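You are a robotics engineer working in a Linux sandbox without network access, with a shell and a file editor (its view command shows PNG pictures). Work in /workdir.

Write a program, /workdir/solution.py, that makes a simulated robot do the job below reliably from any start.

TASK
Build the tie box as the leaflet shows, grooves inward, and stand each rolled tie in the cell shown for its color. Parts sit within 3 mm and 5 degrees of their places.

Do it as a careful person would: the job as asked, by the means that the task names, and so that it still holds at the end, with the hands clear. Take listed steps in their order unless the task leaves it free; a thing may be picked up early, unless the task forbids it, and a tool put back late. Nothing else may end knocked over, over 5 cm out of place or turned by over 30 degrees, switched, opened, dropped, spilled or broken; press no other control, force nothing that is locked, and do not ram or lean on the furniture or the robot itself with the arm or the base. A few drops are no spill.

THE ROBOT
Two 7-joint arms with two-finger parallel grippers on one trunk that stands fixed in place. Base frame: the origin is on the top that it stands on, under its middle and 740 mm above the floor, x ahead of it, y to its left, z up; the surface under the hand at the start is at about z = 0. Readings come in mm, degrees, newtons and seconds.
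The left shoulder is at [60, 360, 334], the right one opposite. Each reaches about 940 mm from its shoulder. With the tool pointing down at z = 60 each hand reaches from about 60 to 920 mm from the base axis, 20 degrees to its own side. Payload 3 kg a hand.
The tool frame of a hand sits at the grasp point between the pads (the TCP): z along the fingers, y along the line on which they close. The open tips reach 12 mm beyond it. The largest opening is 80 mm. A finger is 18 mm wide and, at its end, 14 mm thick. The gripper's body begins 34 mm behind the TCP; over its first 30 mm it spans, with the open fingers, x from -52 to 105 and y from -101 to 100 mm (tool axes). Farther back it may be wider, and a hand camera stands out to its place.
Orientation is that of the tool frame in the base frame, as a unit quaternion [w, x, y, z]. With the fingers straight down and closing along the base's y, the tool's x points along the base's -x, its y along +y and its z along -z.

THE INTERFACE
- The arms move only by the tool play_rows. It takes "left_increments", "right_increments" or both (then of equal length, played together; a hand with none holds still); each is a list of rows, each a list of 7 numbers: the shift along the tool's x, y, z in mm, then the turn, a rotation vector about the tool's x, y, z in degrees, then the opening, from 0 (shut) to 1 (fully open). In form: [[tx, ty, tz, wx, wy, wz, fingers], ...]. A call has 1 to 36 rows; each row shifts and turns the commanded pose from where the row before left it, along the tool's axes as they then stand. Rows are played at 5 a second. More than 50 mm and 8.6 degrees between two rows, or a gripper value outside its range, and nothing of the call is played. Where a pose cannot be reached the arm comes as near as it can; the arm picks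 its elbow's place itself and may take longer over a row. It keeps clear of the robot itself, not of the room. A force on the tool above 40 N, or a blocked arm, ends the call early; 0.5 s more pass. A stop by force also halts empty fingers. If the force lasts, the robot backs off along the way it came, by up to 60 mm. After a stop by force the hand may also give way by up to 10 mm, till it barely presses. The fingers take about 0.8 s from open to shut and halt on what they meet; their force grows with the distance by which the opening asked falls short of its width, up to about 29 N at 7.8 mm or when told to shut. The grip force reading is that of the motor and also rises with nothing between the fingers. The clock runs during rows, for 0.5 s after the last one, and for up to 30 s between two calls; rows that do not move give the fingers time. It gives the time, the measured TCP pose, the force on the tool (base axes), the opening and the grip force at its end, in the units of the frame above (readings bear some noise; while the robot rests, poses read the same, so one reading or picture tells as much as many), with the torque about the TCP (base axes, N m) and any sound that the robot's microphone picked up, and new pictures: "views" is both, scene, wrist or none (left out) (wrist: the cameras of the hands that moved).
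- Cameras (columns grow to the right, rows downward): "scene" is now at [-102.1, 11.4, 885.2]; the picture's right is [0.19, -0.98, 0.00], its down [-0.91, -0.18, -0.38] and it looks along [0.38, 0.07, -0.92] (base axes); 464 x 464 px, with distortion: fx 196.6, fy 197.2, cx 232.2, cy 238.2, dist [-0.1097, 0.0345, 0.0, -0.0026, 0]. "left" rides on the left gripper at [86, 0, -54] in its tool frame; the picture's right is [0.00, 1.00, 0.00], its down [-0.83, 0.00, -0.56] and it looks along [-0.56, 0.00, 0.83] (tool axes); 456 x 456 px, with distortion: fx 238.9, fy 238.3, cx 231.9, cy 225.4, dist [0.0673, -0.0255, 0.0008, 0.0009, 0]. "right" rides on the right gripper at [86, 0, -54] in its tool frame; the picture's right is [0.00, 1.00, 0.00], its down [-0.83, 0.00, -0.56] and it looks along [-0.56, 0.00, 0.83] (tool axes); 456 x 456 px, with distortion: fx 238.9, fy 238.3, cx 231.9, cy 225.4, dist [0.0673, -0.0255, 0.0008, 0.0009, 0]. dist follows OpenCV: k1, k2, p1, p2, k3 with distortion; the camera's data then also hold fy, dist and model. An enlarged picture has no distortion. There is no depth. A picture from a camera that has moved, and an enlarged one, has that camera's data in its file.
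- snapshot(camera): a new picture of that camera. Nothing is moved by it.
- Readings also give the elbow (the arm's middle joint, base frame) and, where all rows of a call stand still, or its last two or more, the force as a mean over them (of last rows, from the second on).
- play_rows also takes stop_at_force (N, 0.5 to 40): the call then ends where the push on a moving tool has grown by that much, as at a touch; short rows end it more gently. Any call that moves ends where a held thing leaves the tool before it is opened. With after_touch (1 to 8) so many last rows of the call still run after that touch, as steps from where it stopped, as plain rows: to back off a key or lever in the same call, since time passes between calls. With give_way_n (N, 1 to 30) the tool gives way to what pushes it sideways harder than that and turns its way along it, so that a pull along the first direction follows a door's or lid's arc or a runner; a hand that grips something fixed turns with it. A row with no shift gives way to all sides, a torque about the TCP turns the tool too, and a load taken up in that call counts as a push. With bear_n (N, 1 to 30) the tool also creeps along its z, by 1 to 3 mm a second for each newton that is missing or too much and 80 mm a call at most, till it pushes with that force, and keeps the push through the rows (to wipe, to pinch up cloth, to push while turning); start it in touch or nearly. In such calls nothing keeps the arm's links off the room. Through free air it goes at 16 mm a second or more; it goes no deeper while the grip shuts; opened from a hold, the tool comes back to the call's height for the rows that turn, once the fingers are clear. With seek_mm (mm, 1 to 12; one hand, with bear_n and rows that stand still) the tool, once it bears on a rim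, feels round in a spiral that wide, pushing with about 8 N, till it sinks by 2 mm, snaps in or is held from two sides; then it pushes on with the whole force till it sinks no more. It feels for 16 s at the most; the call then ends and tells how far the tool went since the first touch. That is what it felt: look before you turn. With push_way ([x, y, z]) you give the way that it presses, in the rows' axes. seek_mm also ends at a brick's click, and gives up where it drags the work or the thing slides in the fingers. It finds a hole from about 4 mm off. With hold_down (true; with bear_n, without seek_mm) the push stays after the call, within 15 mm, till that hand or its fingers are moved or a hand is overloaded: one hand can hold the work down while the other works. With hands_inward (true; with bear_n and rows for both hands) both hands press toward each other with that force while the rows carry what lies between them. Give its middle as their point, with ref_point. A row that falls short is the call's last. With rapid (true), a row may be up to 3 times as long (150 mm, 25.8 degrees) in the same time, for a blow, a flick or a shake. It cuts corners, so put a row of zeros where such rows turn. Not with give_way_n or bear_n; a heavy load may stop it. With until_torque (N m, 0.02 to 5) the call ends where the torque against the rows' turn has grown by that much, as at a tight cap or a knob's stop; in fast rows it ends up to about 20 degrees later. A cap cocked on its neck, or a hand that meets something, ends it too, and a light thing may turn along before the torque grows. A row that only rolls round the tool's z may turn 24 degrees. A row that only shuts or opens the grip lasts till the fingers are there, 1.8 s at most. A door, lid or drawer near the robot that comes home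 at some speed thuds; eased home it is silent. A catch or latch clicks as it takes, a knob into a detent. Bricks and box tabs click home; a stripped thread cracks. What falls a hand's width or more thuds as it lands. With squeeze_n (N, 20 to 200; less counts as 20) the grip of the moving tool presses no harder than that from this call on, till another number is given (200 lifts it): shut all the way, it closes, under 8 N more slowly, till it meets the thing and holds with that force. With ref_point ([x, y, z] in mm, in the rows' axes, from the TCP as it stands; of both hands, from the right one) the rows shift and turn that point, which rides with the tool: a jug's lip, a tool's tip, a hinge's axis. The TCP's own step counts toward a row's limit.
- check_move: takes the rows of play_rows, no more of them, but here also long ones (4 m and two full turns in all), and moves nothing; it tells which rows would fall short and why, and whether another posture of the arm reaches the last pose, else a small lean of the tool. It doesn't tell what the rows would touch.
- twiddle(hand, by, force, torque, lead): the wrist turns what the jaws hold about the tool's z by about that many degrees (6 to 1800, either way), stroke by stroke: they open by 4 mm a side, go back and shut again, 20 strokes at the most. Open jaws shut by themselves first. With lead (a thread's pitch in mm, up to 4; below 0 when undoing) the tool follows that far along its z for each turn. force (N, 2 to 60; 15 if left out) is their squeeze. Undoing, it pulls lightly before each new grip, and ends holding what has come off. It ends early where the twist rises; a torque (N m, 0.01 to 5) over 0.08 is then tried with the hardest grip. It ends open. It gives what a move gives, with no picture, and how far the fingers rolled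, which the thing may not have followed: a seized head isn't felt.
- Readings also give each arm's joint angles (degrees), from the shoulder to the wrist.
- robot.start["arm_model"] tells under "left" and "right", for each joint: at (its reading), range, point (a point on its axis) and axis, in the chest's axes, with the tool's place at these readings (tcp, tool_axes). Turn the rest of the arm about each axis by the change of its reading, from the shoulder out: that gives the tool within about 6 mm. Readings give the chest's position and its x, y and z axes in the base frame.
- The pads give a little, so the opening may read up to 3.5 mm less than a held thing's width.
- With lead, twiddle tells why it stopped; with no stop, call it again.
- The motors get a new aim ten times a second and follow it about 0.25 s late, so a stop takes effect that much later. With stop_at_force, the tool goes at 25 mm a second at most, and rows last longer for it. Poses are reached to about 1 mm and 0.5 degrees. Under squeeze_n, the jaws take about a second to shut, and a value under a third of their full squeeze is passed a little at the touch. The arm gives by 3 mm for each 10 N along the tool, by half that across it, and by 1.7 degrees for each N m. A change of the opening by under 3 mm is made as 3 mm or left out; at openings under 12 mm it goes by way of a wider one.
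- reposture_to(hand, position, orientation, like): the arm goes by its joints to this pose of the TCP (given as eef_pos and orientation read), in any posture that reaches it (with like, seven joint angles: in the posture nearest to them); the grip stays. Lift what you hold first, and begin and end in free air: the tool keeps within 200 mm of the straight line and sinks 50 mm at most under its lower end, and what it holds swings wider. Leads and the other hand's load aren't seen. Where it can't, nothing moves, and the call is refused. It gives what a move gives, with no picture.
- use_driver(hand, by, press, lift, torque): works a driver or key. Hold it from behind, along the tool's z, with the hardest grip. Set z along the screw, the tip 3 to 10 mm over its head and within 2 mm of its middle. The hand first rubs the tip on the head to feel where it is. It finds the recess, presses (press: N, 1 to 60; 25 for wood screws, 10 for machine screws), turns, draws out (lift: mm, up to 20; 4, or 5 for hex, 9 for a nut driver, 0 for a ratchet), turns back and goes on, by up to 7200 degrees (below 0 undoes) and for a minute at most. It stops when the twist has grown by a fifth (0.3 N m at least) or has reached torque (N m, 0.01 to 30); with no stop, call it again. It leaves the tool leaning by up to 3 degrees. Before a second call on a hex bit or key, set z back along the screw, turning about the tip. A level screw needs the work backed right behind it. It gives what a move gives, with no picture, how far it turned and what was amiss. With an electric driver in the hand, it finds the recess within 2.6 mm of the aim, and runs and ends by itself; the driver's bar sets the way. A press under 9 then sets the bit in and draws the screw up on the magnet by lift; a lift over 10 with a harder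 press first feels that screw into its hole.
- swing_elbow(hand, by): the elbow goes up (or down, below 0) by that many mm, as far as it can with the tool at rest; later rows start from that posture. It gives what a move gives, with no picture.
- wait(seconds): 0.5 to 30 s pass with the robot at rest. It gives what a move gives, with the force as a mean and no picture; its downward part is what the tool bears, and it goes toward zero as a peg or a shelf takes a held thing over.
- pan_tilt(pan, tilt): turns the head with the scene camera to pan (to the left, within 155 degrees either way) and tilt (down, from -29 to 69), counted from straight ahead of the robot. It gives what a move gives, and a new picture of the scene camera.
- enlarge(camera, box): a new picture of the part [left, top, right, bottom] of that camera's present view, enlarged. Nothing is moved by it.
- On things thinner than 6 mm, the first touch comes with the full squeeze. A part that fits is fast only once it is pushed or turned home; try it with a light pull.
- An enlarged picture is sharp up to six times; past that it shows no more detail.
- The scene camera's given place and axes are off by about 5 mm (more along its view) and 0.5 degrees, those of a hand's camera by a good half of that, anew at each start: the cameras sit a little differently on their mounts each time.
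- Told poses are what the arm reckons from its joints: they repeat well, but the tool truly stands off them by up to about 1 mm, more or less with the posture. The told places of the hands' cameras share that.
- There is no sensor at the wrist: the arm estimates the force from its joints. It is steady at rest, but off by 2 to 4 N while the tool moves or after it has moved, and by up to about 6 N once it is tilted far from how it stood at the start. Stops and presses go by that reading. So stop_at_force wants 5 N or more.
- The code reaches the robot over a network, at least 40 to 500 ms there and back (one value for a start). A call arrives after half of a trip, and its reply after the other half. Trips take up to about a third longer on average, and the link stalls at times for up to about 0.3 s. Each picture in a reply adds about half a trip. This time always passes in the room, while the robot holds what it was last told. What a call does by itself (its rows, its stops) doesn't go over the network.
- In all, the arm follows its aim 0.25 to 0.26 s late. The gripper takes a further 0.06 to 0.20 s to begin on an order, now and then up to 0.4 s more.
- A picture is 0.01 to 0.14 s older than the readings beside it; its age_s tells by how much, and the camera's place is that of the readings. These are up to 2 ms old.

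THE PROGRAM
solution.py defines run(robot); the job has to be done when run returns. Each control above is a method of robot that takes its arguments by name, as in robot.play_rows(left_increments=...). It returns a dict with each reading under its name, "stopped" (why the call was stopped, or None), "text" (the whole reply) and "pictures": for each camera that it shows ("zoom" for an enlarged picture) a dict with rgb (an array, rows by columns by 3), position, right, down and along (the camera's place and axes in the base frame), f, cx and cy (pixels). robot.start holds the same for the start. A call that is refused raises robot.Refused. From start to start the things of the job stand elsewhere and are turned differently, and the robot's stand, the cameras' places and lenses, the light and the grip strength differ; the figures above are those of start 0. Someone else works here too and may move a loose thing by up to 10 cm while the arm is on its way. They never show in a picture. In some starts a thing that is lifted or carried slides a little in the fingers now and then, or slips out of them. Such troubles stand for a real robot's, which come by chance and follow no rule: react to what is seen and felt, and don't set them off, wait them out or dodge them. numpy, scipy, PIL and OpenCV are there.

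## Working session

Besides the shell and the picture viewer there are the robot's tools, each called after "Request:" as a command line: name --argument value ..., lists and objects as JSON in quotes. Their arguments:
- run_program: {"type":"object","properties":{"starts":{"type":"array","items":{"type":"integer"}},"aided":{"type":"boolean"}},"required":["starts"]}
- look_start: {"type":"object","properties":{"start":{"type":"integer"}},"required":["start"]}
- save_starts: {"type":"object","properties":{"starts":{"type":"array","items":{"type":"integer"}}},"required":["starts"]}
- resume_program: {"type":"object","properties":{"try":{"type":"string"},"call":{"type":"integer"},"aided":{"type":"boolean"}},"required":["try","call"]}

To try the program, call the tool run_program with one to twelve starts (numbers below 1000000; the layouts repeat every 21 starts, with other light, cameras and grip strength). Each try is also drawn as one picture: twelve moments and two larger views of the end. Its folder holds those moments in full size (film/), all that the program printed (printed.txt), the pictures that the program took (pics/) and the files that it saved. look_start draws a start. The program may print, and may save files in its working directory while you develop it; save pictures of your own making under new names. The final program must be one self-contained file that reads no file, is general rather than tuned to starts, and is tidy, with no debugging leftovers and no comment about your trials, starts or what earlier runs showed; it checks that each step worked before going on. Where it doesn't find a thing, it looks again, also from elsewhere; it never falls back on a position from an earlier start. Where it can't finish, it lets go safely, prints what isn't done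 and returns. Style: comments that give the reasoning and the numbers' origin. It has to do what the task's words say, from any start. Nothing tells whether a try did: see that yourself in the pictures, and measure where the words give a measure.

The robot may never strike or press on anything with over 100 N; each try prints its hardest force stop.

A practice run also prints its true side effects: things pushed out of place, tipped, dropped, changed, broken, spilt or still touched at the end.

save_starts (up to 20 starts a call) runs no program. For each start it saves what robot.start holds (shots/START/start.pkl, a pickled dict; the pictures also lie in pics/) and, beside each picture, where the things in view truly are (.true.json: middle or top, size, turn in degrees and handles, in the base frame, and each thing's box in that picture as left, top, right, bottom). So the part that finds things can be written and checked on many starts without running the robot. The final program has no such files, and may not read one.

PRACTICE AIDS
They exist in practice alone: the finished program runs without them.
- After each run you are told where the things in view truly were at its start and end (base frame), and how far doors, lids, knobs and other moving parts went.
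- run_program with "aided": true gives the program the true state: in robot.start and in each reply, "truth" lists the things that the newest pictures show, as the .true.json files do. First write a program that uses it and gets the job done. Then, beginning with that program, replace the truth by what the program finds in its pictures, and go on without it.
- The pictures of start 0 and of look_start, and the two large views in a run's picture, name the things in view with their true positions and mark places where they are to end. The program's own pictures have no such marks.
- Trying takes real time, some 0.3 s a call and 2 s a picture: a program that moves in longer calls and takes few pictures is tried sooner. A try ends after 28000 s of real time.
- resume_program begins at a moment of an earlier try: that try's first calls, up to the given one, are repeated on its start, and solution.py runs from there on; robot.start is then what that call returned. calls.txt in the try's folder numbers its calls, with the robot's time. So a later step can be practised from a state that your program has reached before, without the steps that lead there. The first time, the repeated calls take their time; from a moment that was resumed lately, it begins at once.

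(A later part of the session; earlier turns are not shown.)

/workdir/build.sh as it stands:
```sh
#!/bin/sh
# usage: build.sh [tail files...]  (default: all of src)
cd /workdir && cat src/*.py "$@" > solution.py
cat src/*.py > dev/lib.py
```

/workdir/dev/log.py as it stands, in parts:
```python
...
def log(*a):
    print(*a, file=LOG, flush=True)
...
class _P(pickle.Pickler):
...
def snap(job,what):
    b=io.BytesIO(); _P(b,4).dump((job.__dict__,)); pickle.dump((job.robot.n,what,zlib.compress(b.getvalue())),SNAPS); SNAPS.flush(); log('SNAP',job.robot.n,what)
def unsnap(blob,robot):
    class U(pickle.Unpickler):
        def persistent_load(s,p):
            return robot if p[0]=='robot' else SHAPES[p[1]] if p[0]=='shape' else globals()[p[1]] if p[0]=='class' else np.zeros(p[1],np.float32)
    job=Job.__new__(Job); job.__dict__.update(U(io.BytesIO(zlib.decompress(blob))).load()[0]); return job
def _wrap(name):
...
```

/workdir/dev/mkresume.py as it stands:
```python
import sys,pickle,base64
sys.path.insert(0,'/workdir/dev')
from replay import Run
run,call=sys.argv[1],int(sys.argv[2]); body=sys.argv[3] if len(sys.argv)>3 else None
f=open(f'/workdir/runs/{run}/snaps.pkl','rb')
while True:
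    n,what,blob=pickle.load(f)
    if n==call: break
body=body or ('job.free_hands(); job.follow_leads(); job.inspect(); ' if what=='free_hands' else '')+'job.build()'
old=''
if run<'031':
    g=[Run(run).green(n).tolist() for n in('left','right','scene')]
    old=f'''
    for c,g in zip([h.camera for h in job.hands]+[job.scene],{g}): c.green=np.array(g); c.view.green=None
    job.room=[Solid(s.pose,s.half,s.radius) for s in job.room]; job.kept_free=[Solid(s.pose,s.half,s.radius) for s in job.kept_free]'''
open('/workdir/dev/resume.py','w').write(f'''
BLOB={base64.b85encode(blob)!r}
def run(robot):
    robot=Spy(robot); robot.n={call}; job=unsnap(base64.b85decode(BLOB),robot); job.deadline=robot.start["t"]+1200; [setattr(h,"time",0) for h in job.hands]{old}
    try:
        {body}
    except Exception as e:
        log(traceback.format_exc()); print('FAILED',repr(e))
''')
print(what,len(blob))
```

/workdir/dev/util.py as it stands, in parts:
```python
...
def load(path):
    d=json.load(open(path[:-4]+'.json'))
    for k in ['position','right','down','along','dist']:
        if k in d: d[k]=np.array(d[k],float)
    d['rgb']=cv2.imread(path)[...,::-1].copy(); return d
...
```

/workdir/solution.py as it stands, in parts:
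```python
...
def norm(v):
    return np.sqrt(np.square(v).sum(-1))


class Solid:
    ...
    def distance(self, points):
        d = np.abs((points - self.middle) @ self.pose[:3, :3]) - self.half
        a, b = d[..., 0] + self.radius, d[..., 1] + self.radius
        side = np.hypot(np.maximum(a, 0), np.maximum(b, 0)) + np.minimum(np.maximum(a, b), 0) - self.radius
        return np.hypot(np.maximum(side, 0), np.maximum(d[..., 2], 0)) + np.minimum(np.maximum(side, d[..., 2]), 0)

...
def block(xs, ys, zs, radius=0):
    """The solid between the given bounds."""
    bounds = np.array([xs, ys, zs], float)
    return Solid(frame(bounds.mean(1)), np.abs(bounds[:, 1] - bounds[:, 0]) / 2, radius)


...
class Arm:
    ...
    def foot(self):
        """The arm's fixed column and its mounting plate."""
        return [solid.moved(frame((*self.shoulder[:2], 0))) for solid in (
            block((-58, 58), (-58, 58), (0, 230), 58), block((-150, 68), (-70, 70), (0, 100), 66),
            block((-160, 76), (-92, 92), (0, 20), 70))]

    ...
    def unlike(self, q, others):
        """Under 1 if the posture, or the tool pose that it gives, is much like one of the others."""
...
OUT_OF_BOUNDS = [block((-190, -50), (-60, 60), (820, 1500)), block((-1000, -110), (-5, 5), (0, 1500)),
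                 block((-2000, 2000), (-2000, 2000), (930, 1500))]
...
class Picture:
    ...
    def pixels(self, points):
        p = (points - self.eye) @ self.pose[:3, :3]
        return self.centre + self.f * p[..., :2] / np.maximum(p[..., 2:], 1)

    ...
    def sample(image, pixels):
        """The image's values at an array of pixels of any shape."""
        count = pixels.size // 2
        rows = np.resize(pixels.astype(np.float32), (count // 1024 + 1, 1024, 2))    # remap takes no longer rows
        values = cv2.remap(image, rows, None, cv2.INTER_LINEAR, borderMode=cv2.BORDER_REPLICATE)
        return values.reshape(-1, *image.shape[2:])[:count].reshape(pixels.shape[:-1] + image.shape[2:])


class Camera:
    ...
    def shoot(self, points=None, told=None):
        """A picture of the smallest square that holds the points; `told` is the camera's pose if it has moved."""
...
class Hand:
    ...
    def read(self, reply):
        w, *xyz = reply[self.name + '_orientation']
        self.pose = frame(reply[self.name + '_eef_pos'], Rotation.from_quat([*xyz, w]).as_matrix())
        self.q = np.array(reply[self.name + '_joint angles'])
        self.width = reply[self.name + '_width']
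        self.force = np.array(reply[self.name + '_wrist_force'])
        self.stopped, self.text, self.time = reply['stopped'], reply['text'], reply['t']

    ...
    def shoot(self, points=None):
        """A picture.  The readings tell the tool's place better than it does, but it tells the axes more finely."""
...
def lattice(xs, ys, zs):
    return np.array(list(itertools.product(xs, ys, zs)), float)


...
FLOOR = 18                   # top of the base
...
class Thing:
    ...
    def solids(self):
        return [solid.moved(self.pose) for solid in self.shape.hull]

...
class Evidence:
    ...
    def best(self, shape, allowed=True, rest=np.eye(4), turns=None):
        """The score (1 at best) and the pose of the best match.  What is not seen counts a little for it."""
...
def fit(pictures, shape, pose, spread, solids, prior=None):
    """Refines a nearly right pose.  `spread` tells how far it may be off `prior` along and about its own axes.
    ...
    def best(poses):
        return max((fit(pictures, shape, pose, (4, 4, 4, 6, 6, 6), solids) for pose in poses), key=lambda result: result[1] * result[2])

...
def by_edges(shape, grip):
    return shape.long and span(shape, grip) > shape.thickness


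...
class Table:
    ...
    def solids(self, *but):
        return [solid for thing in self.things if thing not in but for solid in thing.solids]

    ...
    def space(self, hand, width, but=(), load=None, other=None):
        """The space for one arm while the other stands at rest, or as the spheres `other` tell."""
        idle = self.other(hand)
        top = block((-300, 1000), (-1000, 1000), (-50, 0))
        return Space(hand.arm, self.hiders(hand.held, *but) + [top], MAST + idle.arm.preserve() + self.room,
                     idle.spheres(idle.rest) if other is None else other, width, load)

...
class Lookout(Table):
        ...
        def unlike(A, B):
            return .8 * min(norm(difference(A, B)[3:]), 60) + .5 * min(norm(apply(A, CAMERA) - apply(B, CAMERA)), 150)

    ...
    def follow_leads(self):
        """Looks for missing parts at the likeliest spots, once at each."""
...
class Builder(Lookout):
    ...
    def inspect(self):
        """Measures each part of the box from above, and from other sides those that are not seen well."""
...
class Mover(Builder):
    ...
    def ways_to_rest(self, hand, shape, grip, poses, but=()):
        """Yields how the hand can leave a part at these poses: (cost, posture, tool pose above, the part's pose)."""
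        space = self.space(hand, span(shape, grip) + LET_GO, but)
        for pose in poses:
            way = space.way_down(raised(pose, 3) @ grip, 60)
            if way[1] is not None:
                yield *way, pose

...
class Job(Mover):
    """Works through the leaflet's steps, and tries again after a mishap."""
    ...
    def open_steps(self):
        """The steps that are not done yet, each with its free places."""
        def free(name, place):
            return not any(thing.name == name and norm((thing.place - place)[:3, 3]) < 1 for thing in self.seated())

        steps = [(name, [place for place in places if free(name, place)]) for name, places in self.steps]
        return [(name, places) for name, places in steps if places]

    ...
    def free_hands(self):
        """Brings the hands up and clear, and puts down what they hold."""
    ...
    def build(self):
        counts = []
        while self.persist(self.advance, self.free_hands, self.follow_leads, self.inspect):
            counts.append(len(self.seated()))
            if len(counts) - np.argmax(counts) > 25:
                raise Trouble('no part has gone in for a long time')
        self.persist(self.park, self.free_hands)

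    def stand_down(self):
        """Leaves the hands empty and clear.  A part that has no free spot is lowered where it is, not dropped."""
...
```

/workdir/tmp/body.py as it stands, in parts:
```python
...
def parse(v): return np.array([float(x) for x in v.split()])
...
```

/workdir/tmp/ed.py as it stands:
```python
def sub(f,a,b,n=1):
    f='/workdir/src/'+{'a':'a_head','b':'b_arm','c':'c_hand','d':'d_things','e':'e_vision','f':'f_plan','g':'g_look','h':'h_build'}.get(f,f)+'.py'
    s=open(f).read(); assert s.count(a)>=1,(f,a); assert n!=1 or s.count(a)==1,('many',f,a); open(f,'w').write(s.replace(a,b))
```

```bash
cd /workdir && cat > tmp/body1.txt <<'EOF'
job.free_hands(); job.follow_leads(); job.inspect()
        def lower(self, hand, seat):
            job.deadline = 0; job.shoot(hand)
        Job.lower = lower
        try:
            job.build()
        except TimeoutError:
            log('===== TEST stand down'); job.stand_down(); print('stood down', [f'{len(places)} x {name}' for name, places in job.open_steps()])
EOF
python dev/mkresume.py 034_start45 444 "$(cat tmp/body1.txt)" && ./build.sh dev/log.py dev/resume.py && python -m py_compile solution.py; sed -n 1,150p src/b_arm.py
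```

```text
free_hands 7720


# ---------------------------------------------------------------------------------------------- the arms

# Link lengths as robot.start["arm_model"] gives them; the left arm is the mirror image of the right one.
UPPER_ARM = np.array([82.5, 0, 316])
FOREARM = np.array([-82.5, 0, 384])
WRIST_TO_TCP = np.array([-88., 0, 207])
FINGERS_DOWN = np.diag([-1., 1, -1])

# The links as spheres (x, y, z, radius), sized from side views of one arm taken by the other hand's camera.
# Each entry: the joint whose axes they turn with, the point they hang from, the spheres.
LINKS = [
    (0, 'shoulder', [(0, y, 0, 60) for y in (-65, 0, 65)] + [(0, y, -70, 56) for y in (-30, 30)]),
    (2, 'shoulder', [(0, 0, 75, 66), (0, 0, 140, 58), (0, 0, 200, 58), (35, 0, 260, 70)]),
    (3, 'elbow', [(0, -55, 0, 58), (0, 55, 0, 58), (-45, 0, 45, 68), (-82, 0, 105, 58), (-82, 0, 165, 56)]),
    (4, 'wrist', [(0, 45, -165, 44), (0, 72, -110, 40), (0, 78, -55, 42), (0, 68, 0, 50)]),
    (5, 'wrist', [(0, -5, 0, 52), (-45, 0, 15, 48), (-88, 0, -48, 44), (-88, 0, 0, 46), (-88, 0, 45, 46)]),
]
LINK_RADII = np.array([sphere[3] for _, _, spheres in LINKS for sphere in spheres], float)
# The robot stops its arms short of each other; by these spheres it keeps 27 mm, and 48 mm beside the forearm.
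BERTHS = np.array([15] * 15 + [36] * 3 + [15] * 5)
SHOULDER_SPHERES = slice(0, 5)
INNER_SPHERES = slice(0, 9)        # shoulder and upper arm, which the folded wrist and the hand can meet
OUTER_SPHERES = slice(14, None)    # from the middle of the forearm to the wrist
GRIPPER = np.array(
    [(0, 0, -135, 46), (0, -70, -125, 26), (0, 70, -125, 26)]                                   # flange, knob, cable
    + [(0, y, z, 22) for y in np.linspace(-80, 80, 7) for z in (-56, -88)]                      # body
    + [(-43, -9, -52, 10), (-43, 9, -52, 10), (-40, 0, -68, 17)]                                # box on its back
    + [(93, 0, -63, 18), (65, 0, -77, 9), (42, 0, -86, 9)], float)                              # camera and stalk


def hand_spheres(width):
    """The gripper with its fingers at that opening, in the tool frame."""
    finger = [(3, 7, 5, 7), (-3, 7, 5, 7), (0, 8, -3, 8), (0, 13.5, -14, 9), (0, 17, -26, 10)]
    return np.vstack([GRIPPER, [(x, side * (width / 2 + y), z, r) for x, y, z, r in finger for side in (-1, 1)]])


def hand_blocks(width):
    """What of the gripper can hide things from its own camera, in the tool frame."""
    blocks = [block((-23, 23), (-103, 103), (-110, -33))]
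    for side in (-1, 1):
        for half, y0, y1, z0, z1 in (9.5, 0, 15, -6, 12), (10.5, 4, 20, -14, -5), (11.5, 9, 26, -34, -14):
            blocks.append(block((-half, half), (side * (width / 2 + y0), side * (width / 2 + y1)), (z0, z1)))
    return blocks


class Arm:
    """Kinematics of one arm.  Postures are arrays of seven joint angles, or stacks of them."""

    def __init__(self, name, start):
        model = start['arm_model'][name]
        self.side = 1 if name == 'left' else -1
        self.mirror = np.array([1, -self.side, 1])
        self.shoulder = np.array(start['chest position']) + model['point'][0]
        self.limits = np.array(model['range'])
        self.refused = np.zeros((0, 7))    # postures that the robot would not take, or to which no way was found

    def chain(self, q):
        R, axes = np.eye(3), []
        for joint in range(7):
            R = R @ rot(1 if joint % 2 else 2, q[..., joint])
            axes.append(R)
        elbow = axes[2] @ UPPER_ARM
        return axes, {'shoulder': 0 * elbow, 'elbow': elbow, 'wrist': elbow + axes[3] @ FOREARM}

    def tool(self, q):
        axes, points = self.chain(q)
        T = np.zeros(q.shape[:-1] + (4, 4))
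        T[..., :3, :3] = axes[6] * self.mirror * self.mirror[:, None]
        T[..., :3, 3] = self.shoulder + (points['wrist'] + axes[5] @ WRIST_TO_TCP) * self.mirror
        T[..., 3, 3] = 1
        return T

    def link_centres(self, q):
        axes, points = self.chain(q)
        centres = [points[origin][..., None, :] + np.array(spheres, float)[:, :3] @ np.swapaxes(axes[joint], -1, -2)
                   for joint, origin, spheres in LINKS]
        return self.shoulder + np.concatenate(centres, -2) * self.mirror

    def slack(self, q):
        """How far each joint is from the nearer end of its range."""
        return np.minimum(q - self.limits[:, 0], self.limits[:, 1] - q)

    def postures(self, T, step=3):
        """All postures that put the tool at T, one set for every `step` degrees of the last joint.

        That joint fixes the wrist's place; the distance from the shoulder then gives the elbow's bend,
        and the direction of the shoulder as the wrist sees it gives the two other wrist joints.
        """
        q7 = np.arange(*self.limits[6], step)
        R6 = T[:3, :3] * self.mirror * self.mirror[:, None] @ rot(2, -q7)
        wrist = (T[:3, 3] - self.shoulder) * self.mirror - R6 @ WRIST_TO_TCP
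        a, b = norm(UPPER_ARM), norm(FOREARM)
        bent = np.arctan2(UPPER_ARM[0], UPPER_ARM[2]) - np.arctan2(FOREARM[0], FOREARM[2])
        found = []
        with np.errstate(invalid='ignore'):
            q4 = np.degrees(np.arccos((norm(wrist) ** 2 - a * a - b * b) / (2 * a * b)) + bent)
            v = UPPER_ARM @ rot(1, q4) + FOREARM
            u = np.einsum('nji,nj->ni', R6, wrist)
            sine = -u[:, 1] / v[:, 0]
            for cosine in np.sqrt(1 - sine ** 2), -np.sqrt(1 - sine ** 2):
                q5 = np.degrees(np.arctan2(sine, cosine))
                q6 = (np.degrees(np.arctan2(v[:, 0] * cosine, v[:, 2]) - np.arctan2(u[:, 0], u[:, 2])) + 90) % 360 - 90
                R3 = R6 @ rot(1, -q6) @ rot(2, -q5) @ rot(1, -q4)
                for s in (1, -1):
                    q1 = np.degrees(np.arctan2(s * R3[:, 1, 2], s * R3[:, 0, 2]))
                    q2 = s * np.degrees(np.arccos(R3[:, 2, 2]))
                    q3 = np.degrees(np.arctan2(s * R3[:, 2, 1], -s * R3[:, 2, 0]))
                    found.append(np.c_[q1, q2, q3, q4, q5, q6, q7])
            found = np.vstack(found)
            return found[self.slack(found).min(1) > 3]

    def follow(self, q, poses):
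        """The postures that least joint motion gives along a line of tool poses, much as the robot picks them."""
        path = []
        for T in poses:
            for _ in range(3):
                here = self.tool(q + np.vstack([np.zeros(7), 0.01 * np.eye(7)]))
                moves = inv(here[0]) @ np.concatenate([T[None], here[1:]])
                # 3 mm of shift count as much as one degree of turn.
                v = np.c_[moves[:, :3, 3] / 3, Rotation.from_matrix(moves[:, :3, :3]).as_rotvec(degrees=True)]
                J = v[1:].T / 0.01
                q = q + J.T @ np.linalg.solve(J @ J.T + 1e-4 * np.eye(6), v[0])
            path.append(q if norm(v[0]) < 1 else q * np.nan)

    def strain(self, q):
        """A cost that prefers the elbow up over the line from shoulder to wrist and all joints off their ends."""
        axes, points = self.chain(q)
        swing = np.degrees(np.abs(np.arcsin(axes[3][..., 2, 1])))
        flipped = np.maximum(np.abs(q[..., 2]) - 70, 0) + np.maximum(np.abs(q[..., 4]) - 70, 0)
        low = np.maximum(150 - points['elbow'][..., 2], 0)
        return 0.5 * swing + 0.5 * flipped + 0.2 * low + 3 * np.maximum(14 - self.slack(q), 0).sum(-1)

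    def foot(self):
        """The arm's fixed column and its mounting plate."""
        return [solid.moved(frame((*self.shoulder[:2], 0))) for solid in (
            block((-58, 58), (-58, 58), (0, 230), 58), block((-150, 68), (-70, 70), (0, 100), 66),
            block((-160, 76), (-92, 92), (0, 20), 70))]

    def preserve(self):
        """The room round the foot that the robot keeps the other arm out of: mainly a box, with 10 mm to spare."""
        return [solid.moved(frame((*self.shoulder[:2], 0))) for solid in (
            block((-68, 68), (-68, 68), (0, 230), 68), block((-165, 79), (-87, 87), (0, 149)),
            block((-100, 100), (-75, 75), (0, 149), 75))]

    def unlike(self, q, others):
        """Under 1 if the posture, or the tool pose that it gives, is much like one of the others."""
        if not len(others):
```

Request:
resume_program --try "034_start45" --call 442

```text
start 45: the program ran to its end; ended at 871 s after 113 calls; force stops 0; side effects: none; picture: runs/038_start45/film.png
truly, at the start (base frame, mm): tie box base middle [301.0, 207.0, 16.0], turned -93.0 degrees; corner post middle [436.0, -73.0, 30.0], turned -50.0 degrees; corner post middle [442.0, 67.0, 30.0], turned 140.0 degrees; corner post middle [410.0, -194.0, 30.0], turned 65.0 degrees; corner post middle [45.0, -80.0, 30.0], turned -57.0 degrees; long wall middle [201.0, 629.0, 33.0], turned 21.0 degrees; long wall middle [214.0, 596.0, 33.0], turned 21.0 degrees; long divider middle [226.0, 562.0, 31.0], turned 21.0 degrees; short wall middle [239.0, 528.0, 33.0], turned 21.0 degrees; short wall middle [252.0, 494.0, 33.0], turned 21.0 degrees; cross divider middle [264.0, 461.0, 31.0], turned 21.0 degrees; cross divider middle [277.0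, 427.0, 31.0], turned 21.0 degrees; red silk tie middle [267.0, -266.0, 38.0], turned -169.0 degrees; blue silk tie middle [113.0, 238.0, 38.0], turned 173.0 degrees; yellow silk tie middle [508.0, -152.0, 38.0], turned -142.0 degrees; green silk tie middle [137.0, -31.0, 38.0], turned 176.0 degrees
truly, at the end (base frame, mm): tie box base middle [340.0, 228.0, 16.0], turned -93.0 degrees; corner post middle [273.0, 340.0, 48.0], turned -92.0 degrees; corner post middle [260.0, 124.0, 48.0], turned -3.0 degrees; corner post middle [419.0, 332.0, 48.0], turned 176.0 degrees; corner post middle [406.0, 115.0, 48.0], turned 91.0 degrees; long wall middle [266.0, 232.0, 43.0], turned -94.0 degrees; long wall middle [412.0, 224.0, 43.0], turned 86.0 degrees; long divider middle [226.0, 562.0, 31.0], turned 20.0 degrees; short wall middle [481.0, -340.0, 25.0], turned -150.0 degrees; short wall middle [257.0, 497.0, 33.0], turned 20.0 degrees; cross divider middle [264.0, 461.0, 31.0], turned 20.0 degrees; cross divider middle [277.0, 427.0, 31.0], turned 20.0 degrees; red silk tie middle [267.0, -266.0, 38.0], turned -169.0 degrees; blue silk tie middle [113.0, 238.0, 38.0], turned 173.0 degrees; yellow silk tie middle [508.0, -152.0, 38.0], turned -142.0 degrees; green silk tie middle [137.0, -31.0, 38.0], turned 176.0 degrees
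stood down ['2 x short wall', '1 x long divider', '2 x cross divider', '1 x green tie', '1 x purple tie', '1 x white tie', '1 x red tie', '1 x blue tie', '1 x yellow tie']
```

```bash
cd /workdir && cat > tmp/e2.py <<'EOF'
from ed import sub
sub('e', """    return result, v
""", """    return result, v  #D
""")
sub('i_job', """        self.goal = None            # where the part in hand is bound for
""", """        self.goal = None            # where the part in hand is bound for
        self.mishaps = Trouble, robot.Refused, ValueError    # the last comes from a fit or a choice that has nothing to go by
""")
sub('i_job', """            except (Trouble, self.robot.Refused, ValueError) as trouble:
""", """            except self.mishaps as trouble:
""")
sub('i_job', """            self.free_hands()
        except Trouble:
""", """            self.free_hands()
        except self.mishaps:
""")
sub('i_job', """        except (Trouble, robot.Refused) as trouble:
""", """        except job.mishaps as trouble:
""")
sub('a', '''All lengths are in mm and all angles in degrees.''', '''Things are found by their colours in the scene camera's pictures, and measured by their edges in those of the hands'
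cameras.  Each part is then taken, brought into line with its place while one picture shows both, pushed home by feel
and measured again.  A part that has been moved, or has slipped out, is searched for and taken anew.

All lengths are in mm and all angles in degrees.''')
EOF
cd tmp && python e2.py && cd .. 
python - <<'EOF'
import re
p='/workdir/dev/log.py'; s=open(p).read()
s=s.replace("_P(b,4).dump((job.__dict__,))","_P(b,4).dump(({k:v for k,v in job.__dict__.items() if k!='mishaps'},))")
s=s.replace(".load()[0]); return job",".load()[0]); job.mishaps=Trouble,robot.Refused,ValueError; return job")
open(p,'w').write(s)
EOF
cat > final.sh <<'EOF'
#!/bin/sh
cd /workdir && cat src/*.py | grep -v '#D$' > solution.py && python -m py_compile solution.py && cp solution.py tmp/final_solution.py
EOF
chmod +x final.sh && ./final.sh && wc solution.py && grep -nE '\blog\(|traceback|#D|open\(|pickle' solution.py | grep -v 'np.log\|log(red\|log(bright' ; python -m pyflakes solution.py 2>&1 | head; awk 'length>140' solution.py | wc -l; awk '{ if (length>m) m=length } END {print m}' solution.py; grep -niE '#.*(trial|start [0-9]|run [0-9]|earlier|was seen|tried|tested|practice)' solution.py; df -h /workdir | tail -1
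```

```text
  2545  17932 140456 solution.py
python3.13: No module named pyflakes
8
160
835:        self.seat = None      # and where it was seen to be
/dev/vda        252G  1.9G   80G   3% /
```

```bash
cd /workdir && python - <<'EOF'
import ast,collections
src=open('solution.py').read(); t=ast.parse(src)
# unused locals, unused functions/globals/attributes
for f in ast.walk(t):
    if isinstance(f,ast.FunctionDef):
        st={n.id for n in ast.walk(f) if isinstance(n,ast.Name) and isinstance(n.ctx,ast.Store)}|{a.arg for a in f.args.args}
        ld={n.id for n in ast.walk(f) if isinstance(n,ast.Name) and isinstance(n.ctx,ast.Load)}
        u=st-ld-{'_','self'}
        if u: print('unused local',f.name,f.lineno,u)
loads=collections.Counter([n.id for n in ast.walk(t) if isinstance(n,ast.Name) and isinstance(n.ctx,ast.Load)]+[n.attr for n in ast.walk(t) if isinstance(n,ast.Attribute) and isinstance(n.ctx,ast.Load)])
for n in ast.walk(t):
    if isinstance(n,(ast.FunctionDef,ast.ClassDef)) and not loads[n.name] and n.name not in('run','__init__'): print('unused def',n.name)
    if isinstance(n,ast.Attribute) and isinstance(n.ctx,ast.Store) and not loads[n.attr]: print('unused attr',n.attr)
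for n in t.body:
    if isinstance(n,ast.Assign):
        for x in ast.walk(n.targets[0]):
            if isinstance(x,ast.Name) and not loads[x.id]: print('unused global',x.id)
import builtins
defined={n.id for n in ast.walk(t) if isinstance(n,ast.Name) and isinstance(n.ctx,ast.Store)}|{n.name for n in ast.walk(t) if isinstance(n,(ast.FunctionDef,ast.ClassDef,ast.ExceptHandler))}|{n.arg for n in ast.walk(t) if isinstance(n,ast.arg)}|{(a.asname or a.name) for n in ast.walk(t) if isinstance(n,(ast.Import,ast.ImportFrom)) for a in n.names}|set(dir(builtins))
print('undefined',{n.id for n in ast.walk(t) if isinstance(n,ast.Name)}-defined)
EOF
awk 'length>140 {print FILENAME": "FNR": "$0}' src/*.py | grep -v '#D$'
```

```text
unused local explain 919 {'hidden'}
unused local find_box 1815 {'length'}
unused local hand_over 2221 {'length'}
unused attr force
undefined set()
src/d_things.py: 114:     [('dark wood', .5, np.vstack([lattice(range(-90, 91, 12), (-76, 76), [FLOOR]), lattice((-119, -112, 112, 119), range(-56, 57, 12), [FLOOR])])),
src/d_things.py: 116:      ('dark wood', -.5, np.vstack([lattice(range(-120, 121, 12), (-104, -58, 58, 104), [FLOOR]), lattice((-140, -94, 94, 140), range(-56, 57, 12), [FLOOR])]))],
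src/e_vision.py: 178:     probes = pixels[:, None, None] + normals[:, None, None] * steps[:, None, None] + (normals[:, ::-1] * (-1, 1))[:, None, None] * [[-1.5], [0], [1.5]]
src/e_vision.py: 179:     across = norm((picture.sample(du, probes) * normals[:, 0, None, None, None] + picture.sample(dv, probes) * normals[:, 1, None, None, None]).mean(2))
src/g_look.py: 96:             _, hand, q, T = min(options, key=lambda o: o[0] + .2 * np.abs(o[2] - o[1].q).max() - min([200] + [unlike(t, o[3]) for t in taken]))
src/g_look.py: 270:         self.room = [block((back, 2000), (-2000, 2000), (-100, 1500)), block((-900, 2000), (-2000, right - 170), (-100, 1500))] + OUT_OF_BOUNDS
src/i_job.py: 118:                 if cost + more < best.cost and not by_edges(shape, grip) and not any(self.ways_to_rest(hand, shape, grip, standing(hand), [thing])):
src/i_job.py: 159:             return min(130, *(solid.distance(np.r_[thing.spot + shift[:2], 50]) for solid in self.solids(thing, *but) + space.body + space.arm.foot()))
```

```bash
cd /workdir && cat > tmp/e3.py <<'EOF'
from ed import sub
sub('c', "        self.force = np.array(reply[self.name + '_wrist_force'])\n", "        self.force = np.array(reply[self.name + '_wrist_force'])  #D\n")
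sub('h', "        pose, share, length = fits[-1] if", "        pose, share, _ = fits[-1] if")
sub('h', "log('  box %.2f %d' % (share, length)", "log('  box %.2f %d' % (share, _)")
sub('i_job', "        pose, share, length = fit(pictures, shape, pose, (2, 2, 2, 1, 1, 3), [])", "        pose, share, _ = fit(pictures, shape, pose, (2, 2, 2, 1, 1, 3), [])")
sub('i_job', "log('  handed %.2f %d' % (share, length)", "log('  handed %.2f %d' % (share, _)")
sub('d', """    [('dark wood', .5, np.vstack([lattice(range(-90, 91, 12), (-76, 76), [FLOOR]), lattice((-119, -112, 112, 119), range(-56, 57, 12), [FLOOR])])),
""", """    [('dark wood', .5, np.vstack([lattice(range(-90, 91, 12), (-76, 76), [FLOOR]),
                                  lattice((-119, -112, 112, 119), range(-56, 57, 12), [FLOOR])])),
""")
sub('d', """     ('dark wood', -.5, np.vstack([lattice(range(-120, 121, 12), (-104, -58, 58, 104), [FLOOR]), lattice((-140, -94, 94, 140), range(-56, 57, 12), [FLOOR])]))],
""", """     ('dark wood', -.5, np.vstack([lattice(range(-120, 121, 12), (-104, -58, 58, 104), [FLOOR]),
                                   lattice((-140, -94, 94, 140), range(-56, 57, 12), [FLOOR])]))],
""")
sub('e', """    probes = pixels[:, None, None] + normals[:, None, None] * steps[:, None, None] + (normals[:, ::-1] * (-1, 1))[:, None, None] * [[-1.5], [0], [1.5]]
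    across = norm((picture.sample(du, probes) * normals[:, 0, None, None, None] + picture.sample(dv, probes) * normals[:, 1, None, None, None]).mean(2))
""", """    n = normals[:, None, None]
    probes = pixels[:, None, None] + n * steps[:, None, None] + n[..., ::-1] * (-1, 1) * [[-1.5], [0], [1.5]]
    across = norm((picture.sample(du, probes) * n[..., :1] + picture.sample(dv, probes) * n[..., 1:]).mean(2))
""")
sub('g', """            _, hand, q, T = min(options, key=lambda o: o[0] + .2 * np.abs(o[2] - o[1].q).max() - min([200] + [unlike(t, o[3]) for t in taken]))
""", """            _, hand, q, T = min(options, key=lambda option: cost_now(*option))
""")
sub('g', """        taken = []
        for _ in range(count):
""", """        def cost_now(cost, hand, q, T):
            return cost + .2 * np.abs(q - hand.q).max() - min([200] + [unlike(other, T) for other in taken])

        taken = []
        for _ in range(count):
""")
sub('g', """        self.room = [block((back, 2000), (-2000, 2000), (-100, 1500)), block((-900, 2000), (-2000, right - 170), (-100, 1500))] + OUT_OF_BOUNDS
""", """        self.room = OUT_OF_BOUNDS + [block((back, 2000), (-2000, 2000), (-100, 1500)),
                                     block((-900, 2000), (-2000, right - 170), (-100, 1500))]
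""")
sub('i_job', """                if cost + more < best.cost and not by_edges(shape, grip) and not any(self.ways_to_rest(hand, shape, grip, standing(hand), [thing])):
                    more += 150
""", """                if cost + more < best.cost and not by_edges(shape, grip):
                    more += 0 if any(self.ways_to_rest(hand, shape, grip, standing(hand), [thing])) else 150
""")
sub('i_job', """            return min(130, *(solid.distance(np.r_[thing.spot + shift[:2], 50]) for solid in self.solids(thing, *but) + space.body + space.arm.foot()))
""", """            solids = self.solids(thing, *but) + space.body + space.arm.foot()
            return min(130, *(solid.distance(np.r_[thing.spot + shift[:2], 50]) for solid in solids))
""")
EOF
cd tmp && python e3.py && cd .. && ./final.sh && python - <<'EOF'
import numpy as np
r=np.random.default_rng(0); pixels=r.random((5,2)); normals=r.random((5,2)); steps=np.arange(7.)
a=pixels[:, None, None] + normals[:, None, None] * steps[:, None, None] + (normals[:, ::-1] * (-1, 1))[:, None, None] * [[-1.5], [0], [1.5]]
n=normals[:,None,None]
b=pixels[:, None, None] + n * steps[:, None, None] + n[..., ::-1] * (-1, 1) * [[-1.5], [0], [1.5]]
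print(np.allclose(a,b), normals[:,0,None,None,None].shape, n[...,:1].shape, np.allclose(normals[:,1,None,None,None],n[...,1:]))
import importlib.util
s=importlib.util.spec_from_file_location('s','solution.py'); m=importlib.util.module_from_spec(s); s.loader.exec_module(m); print('ok')
EOF
```

```text
True (5, 1, 1, 1) (5, 1, 1, 1) True
ok
```

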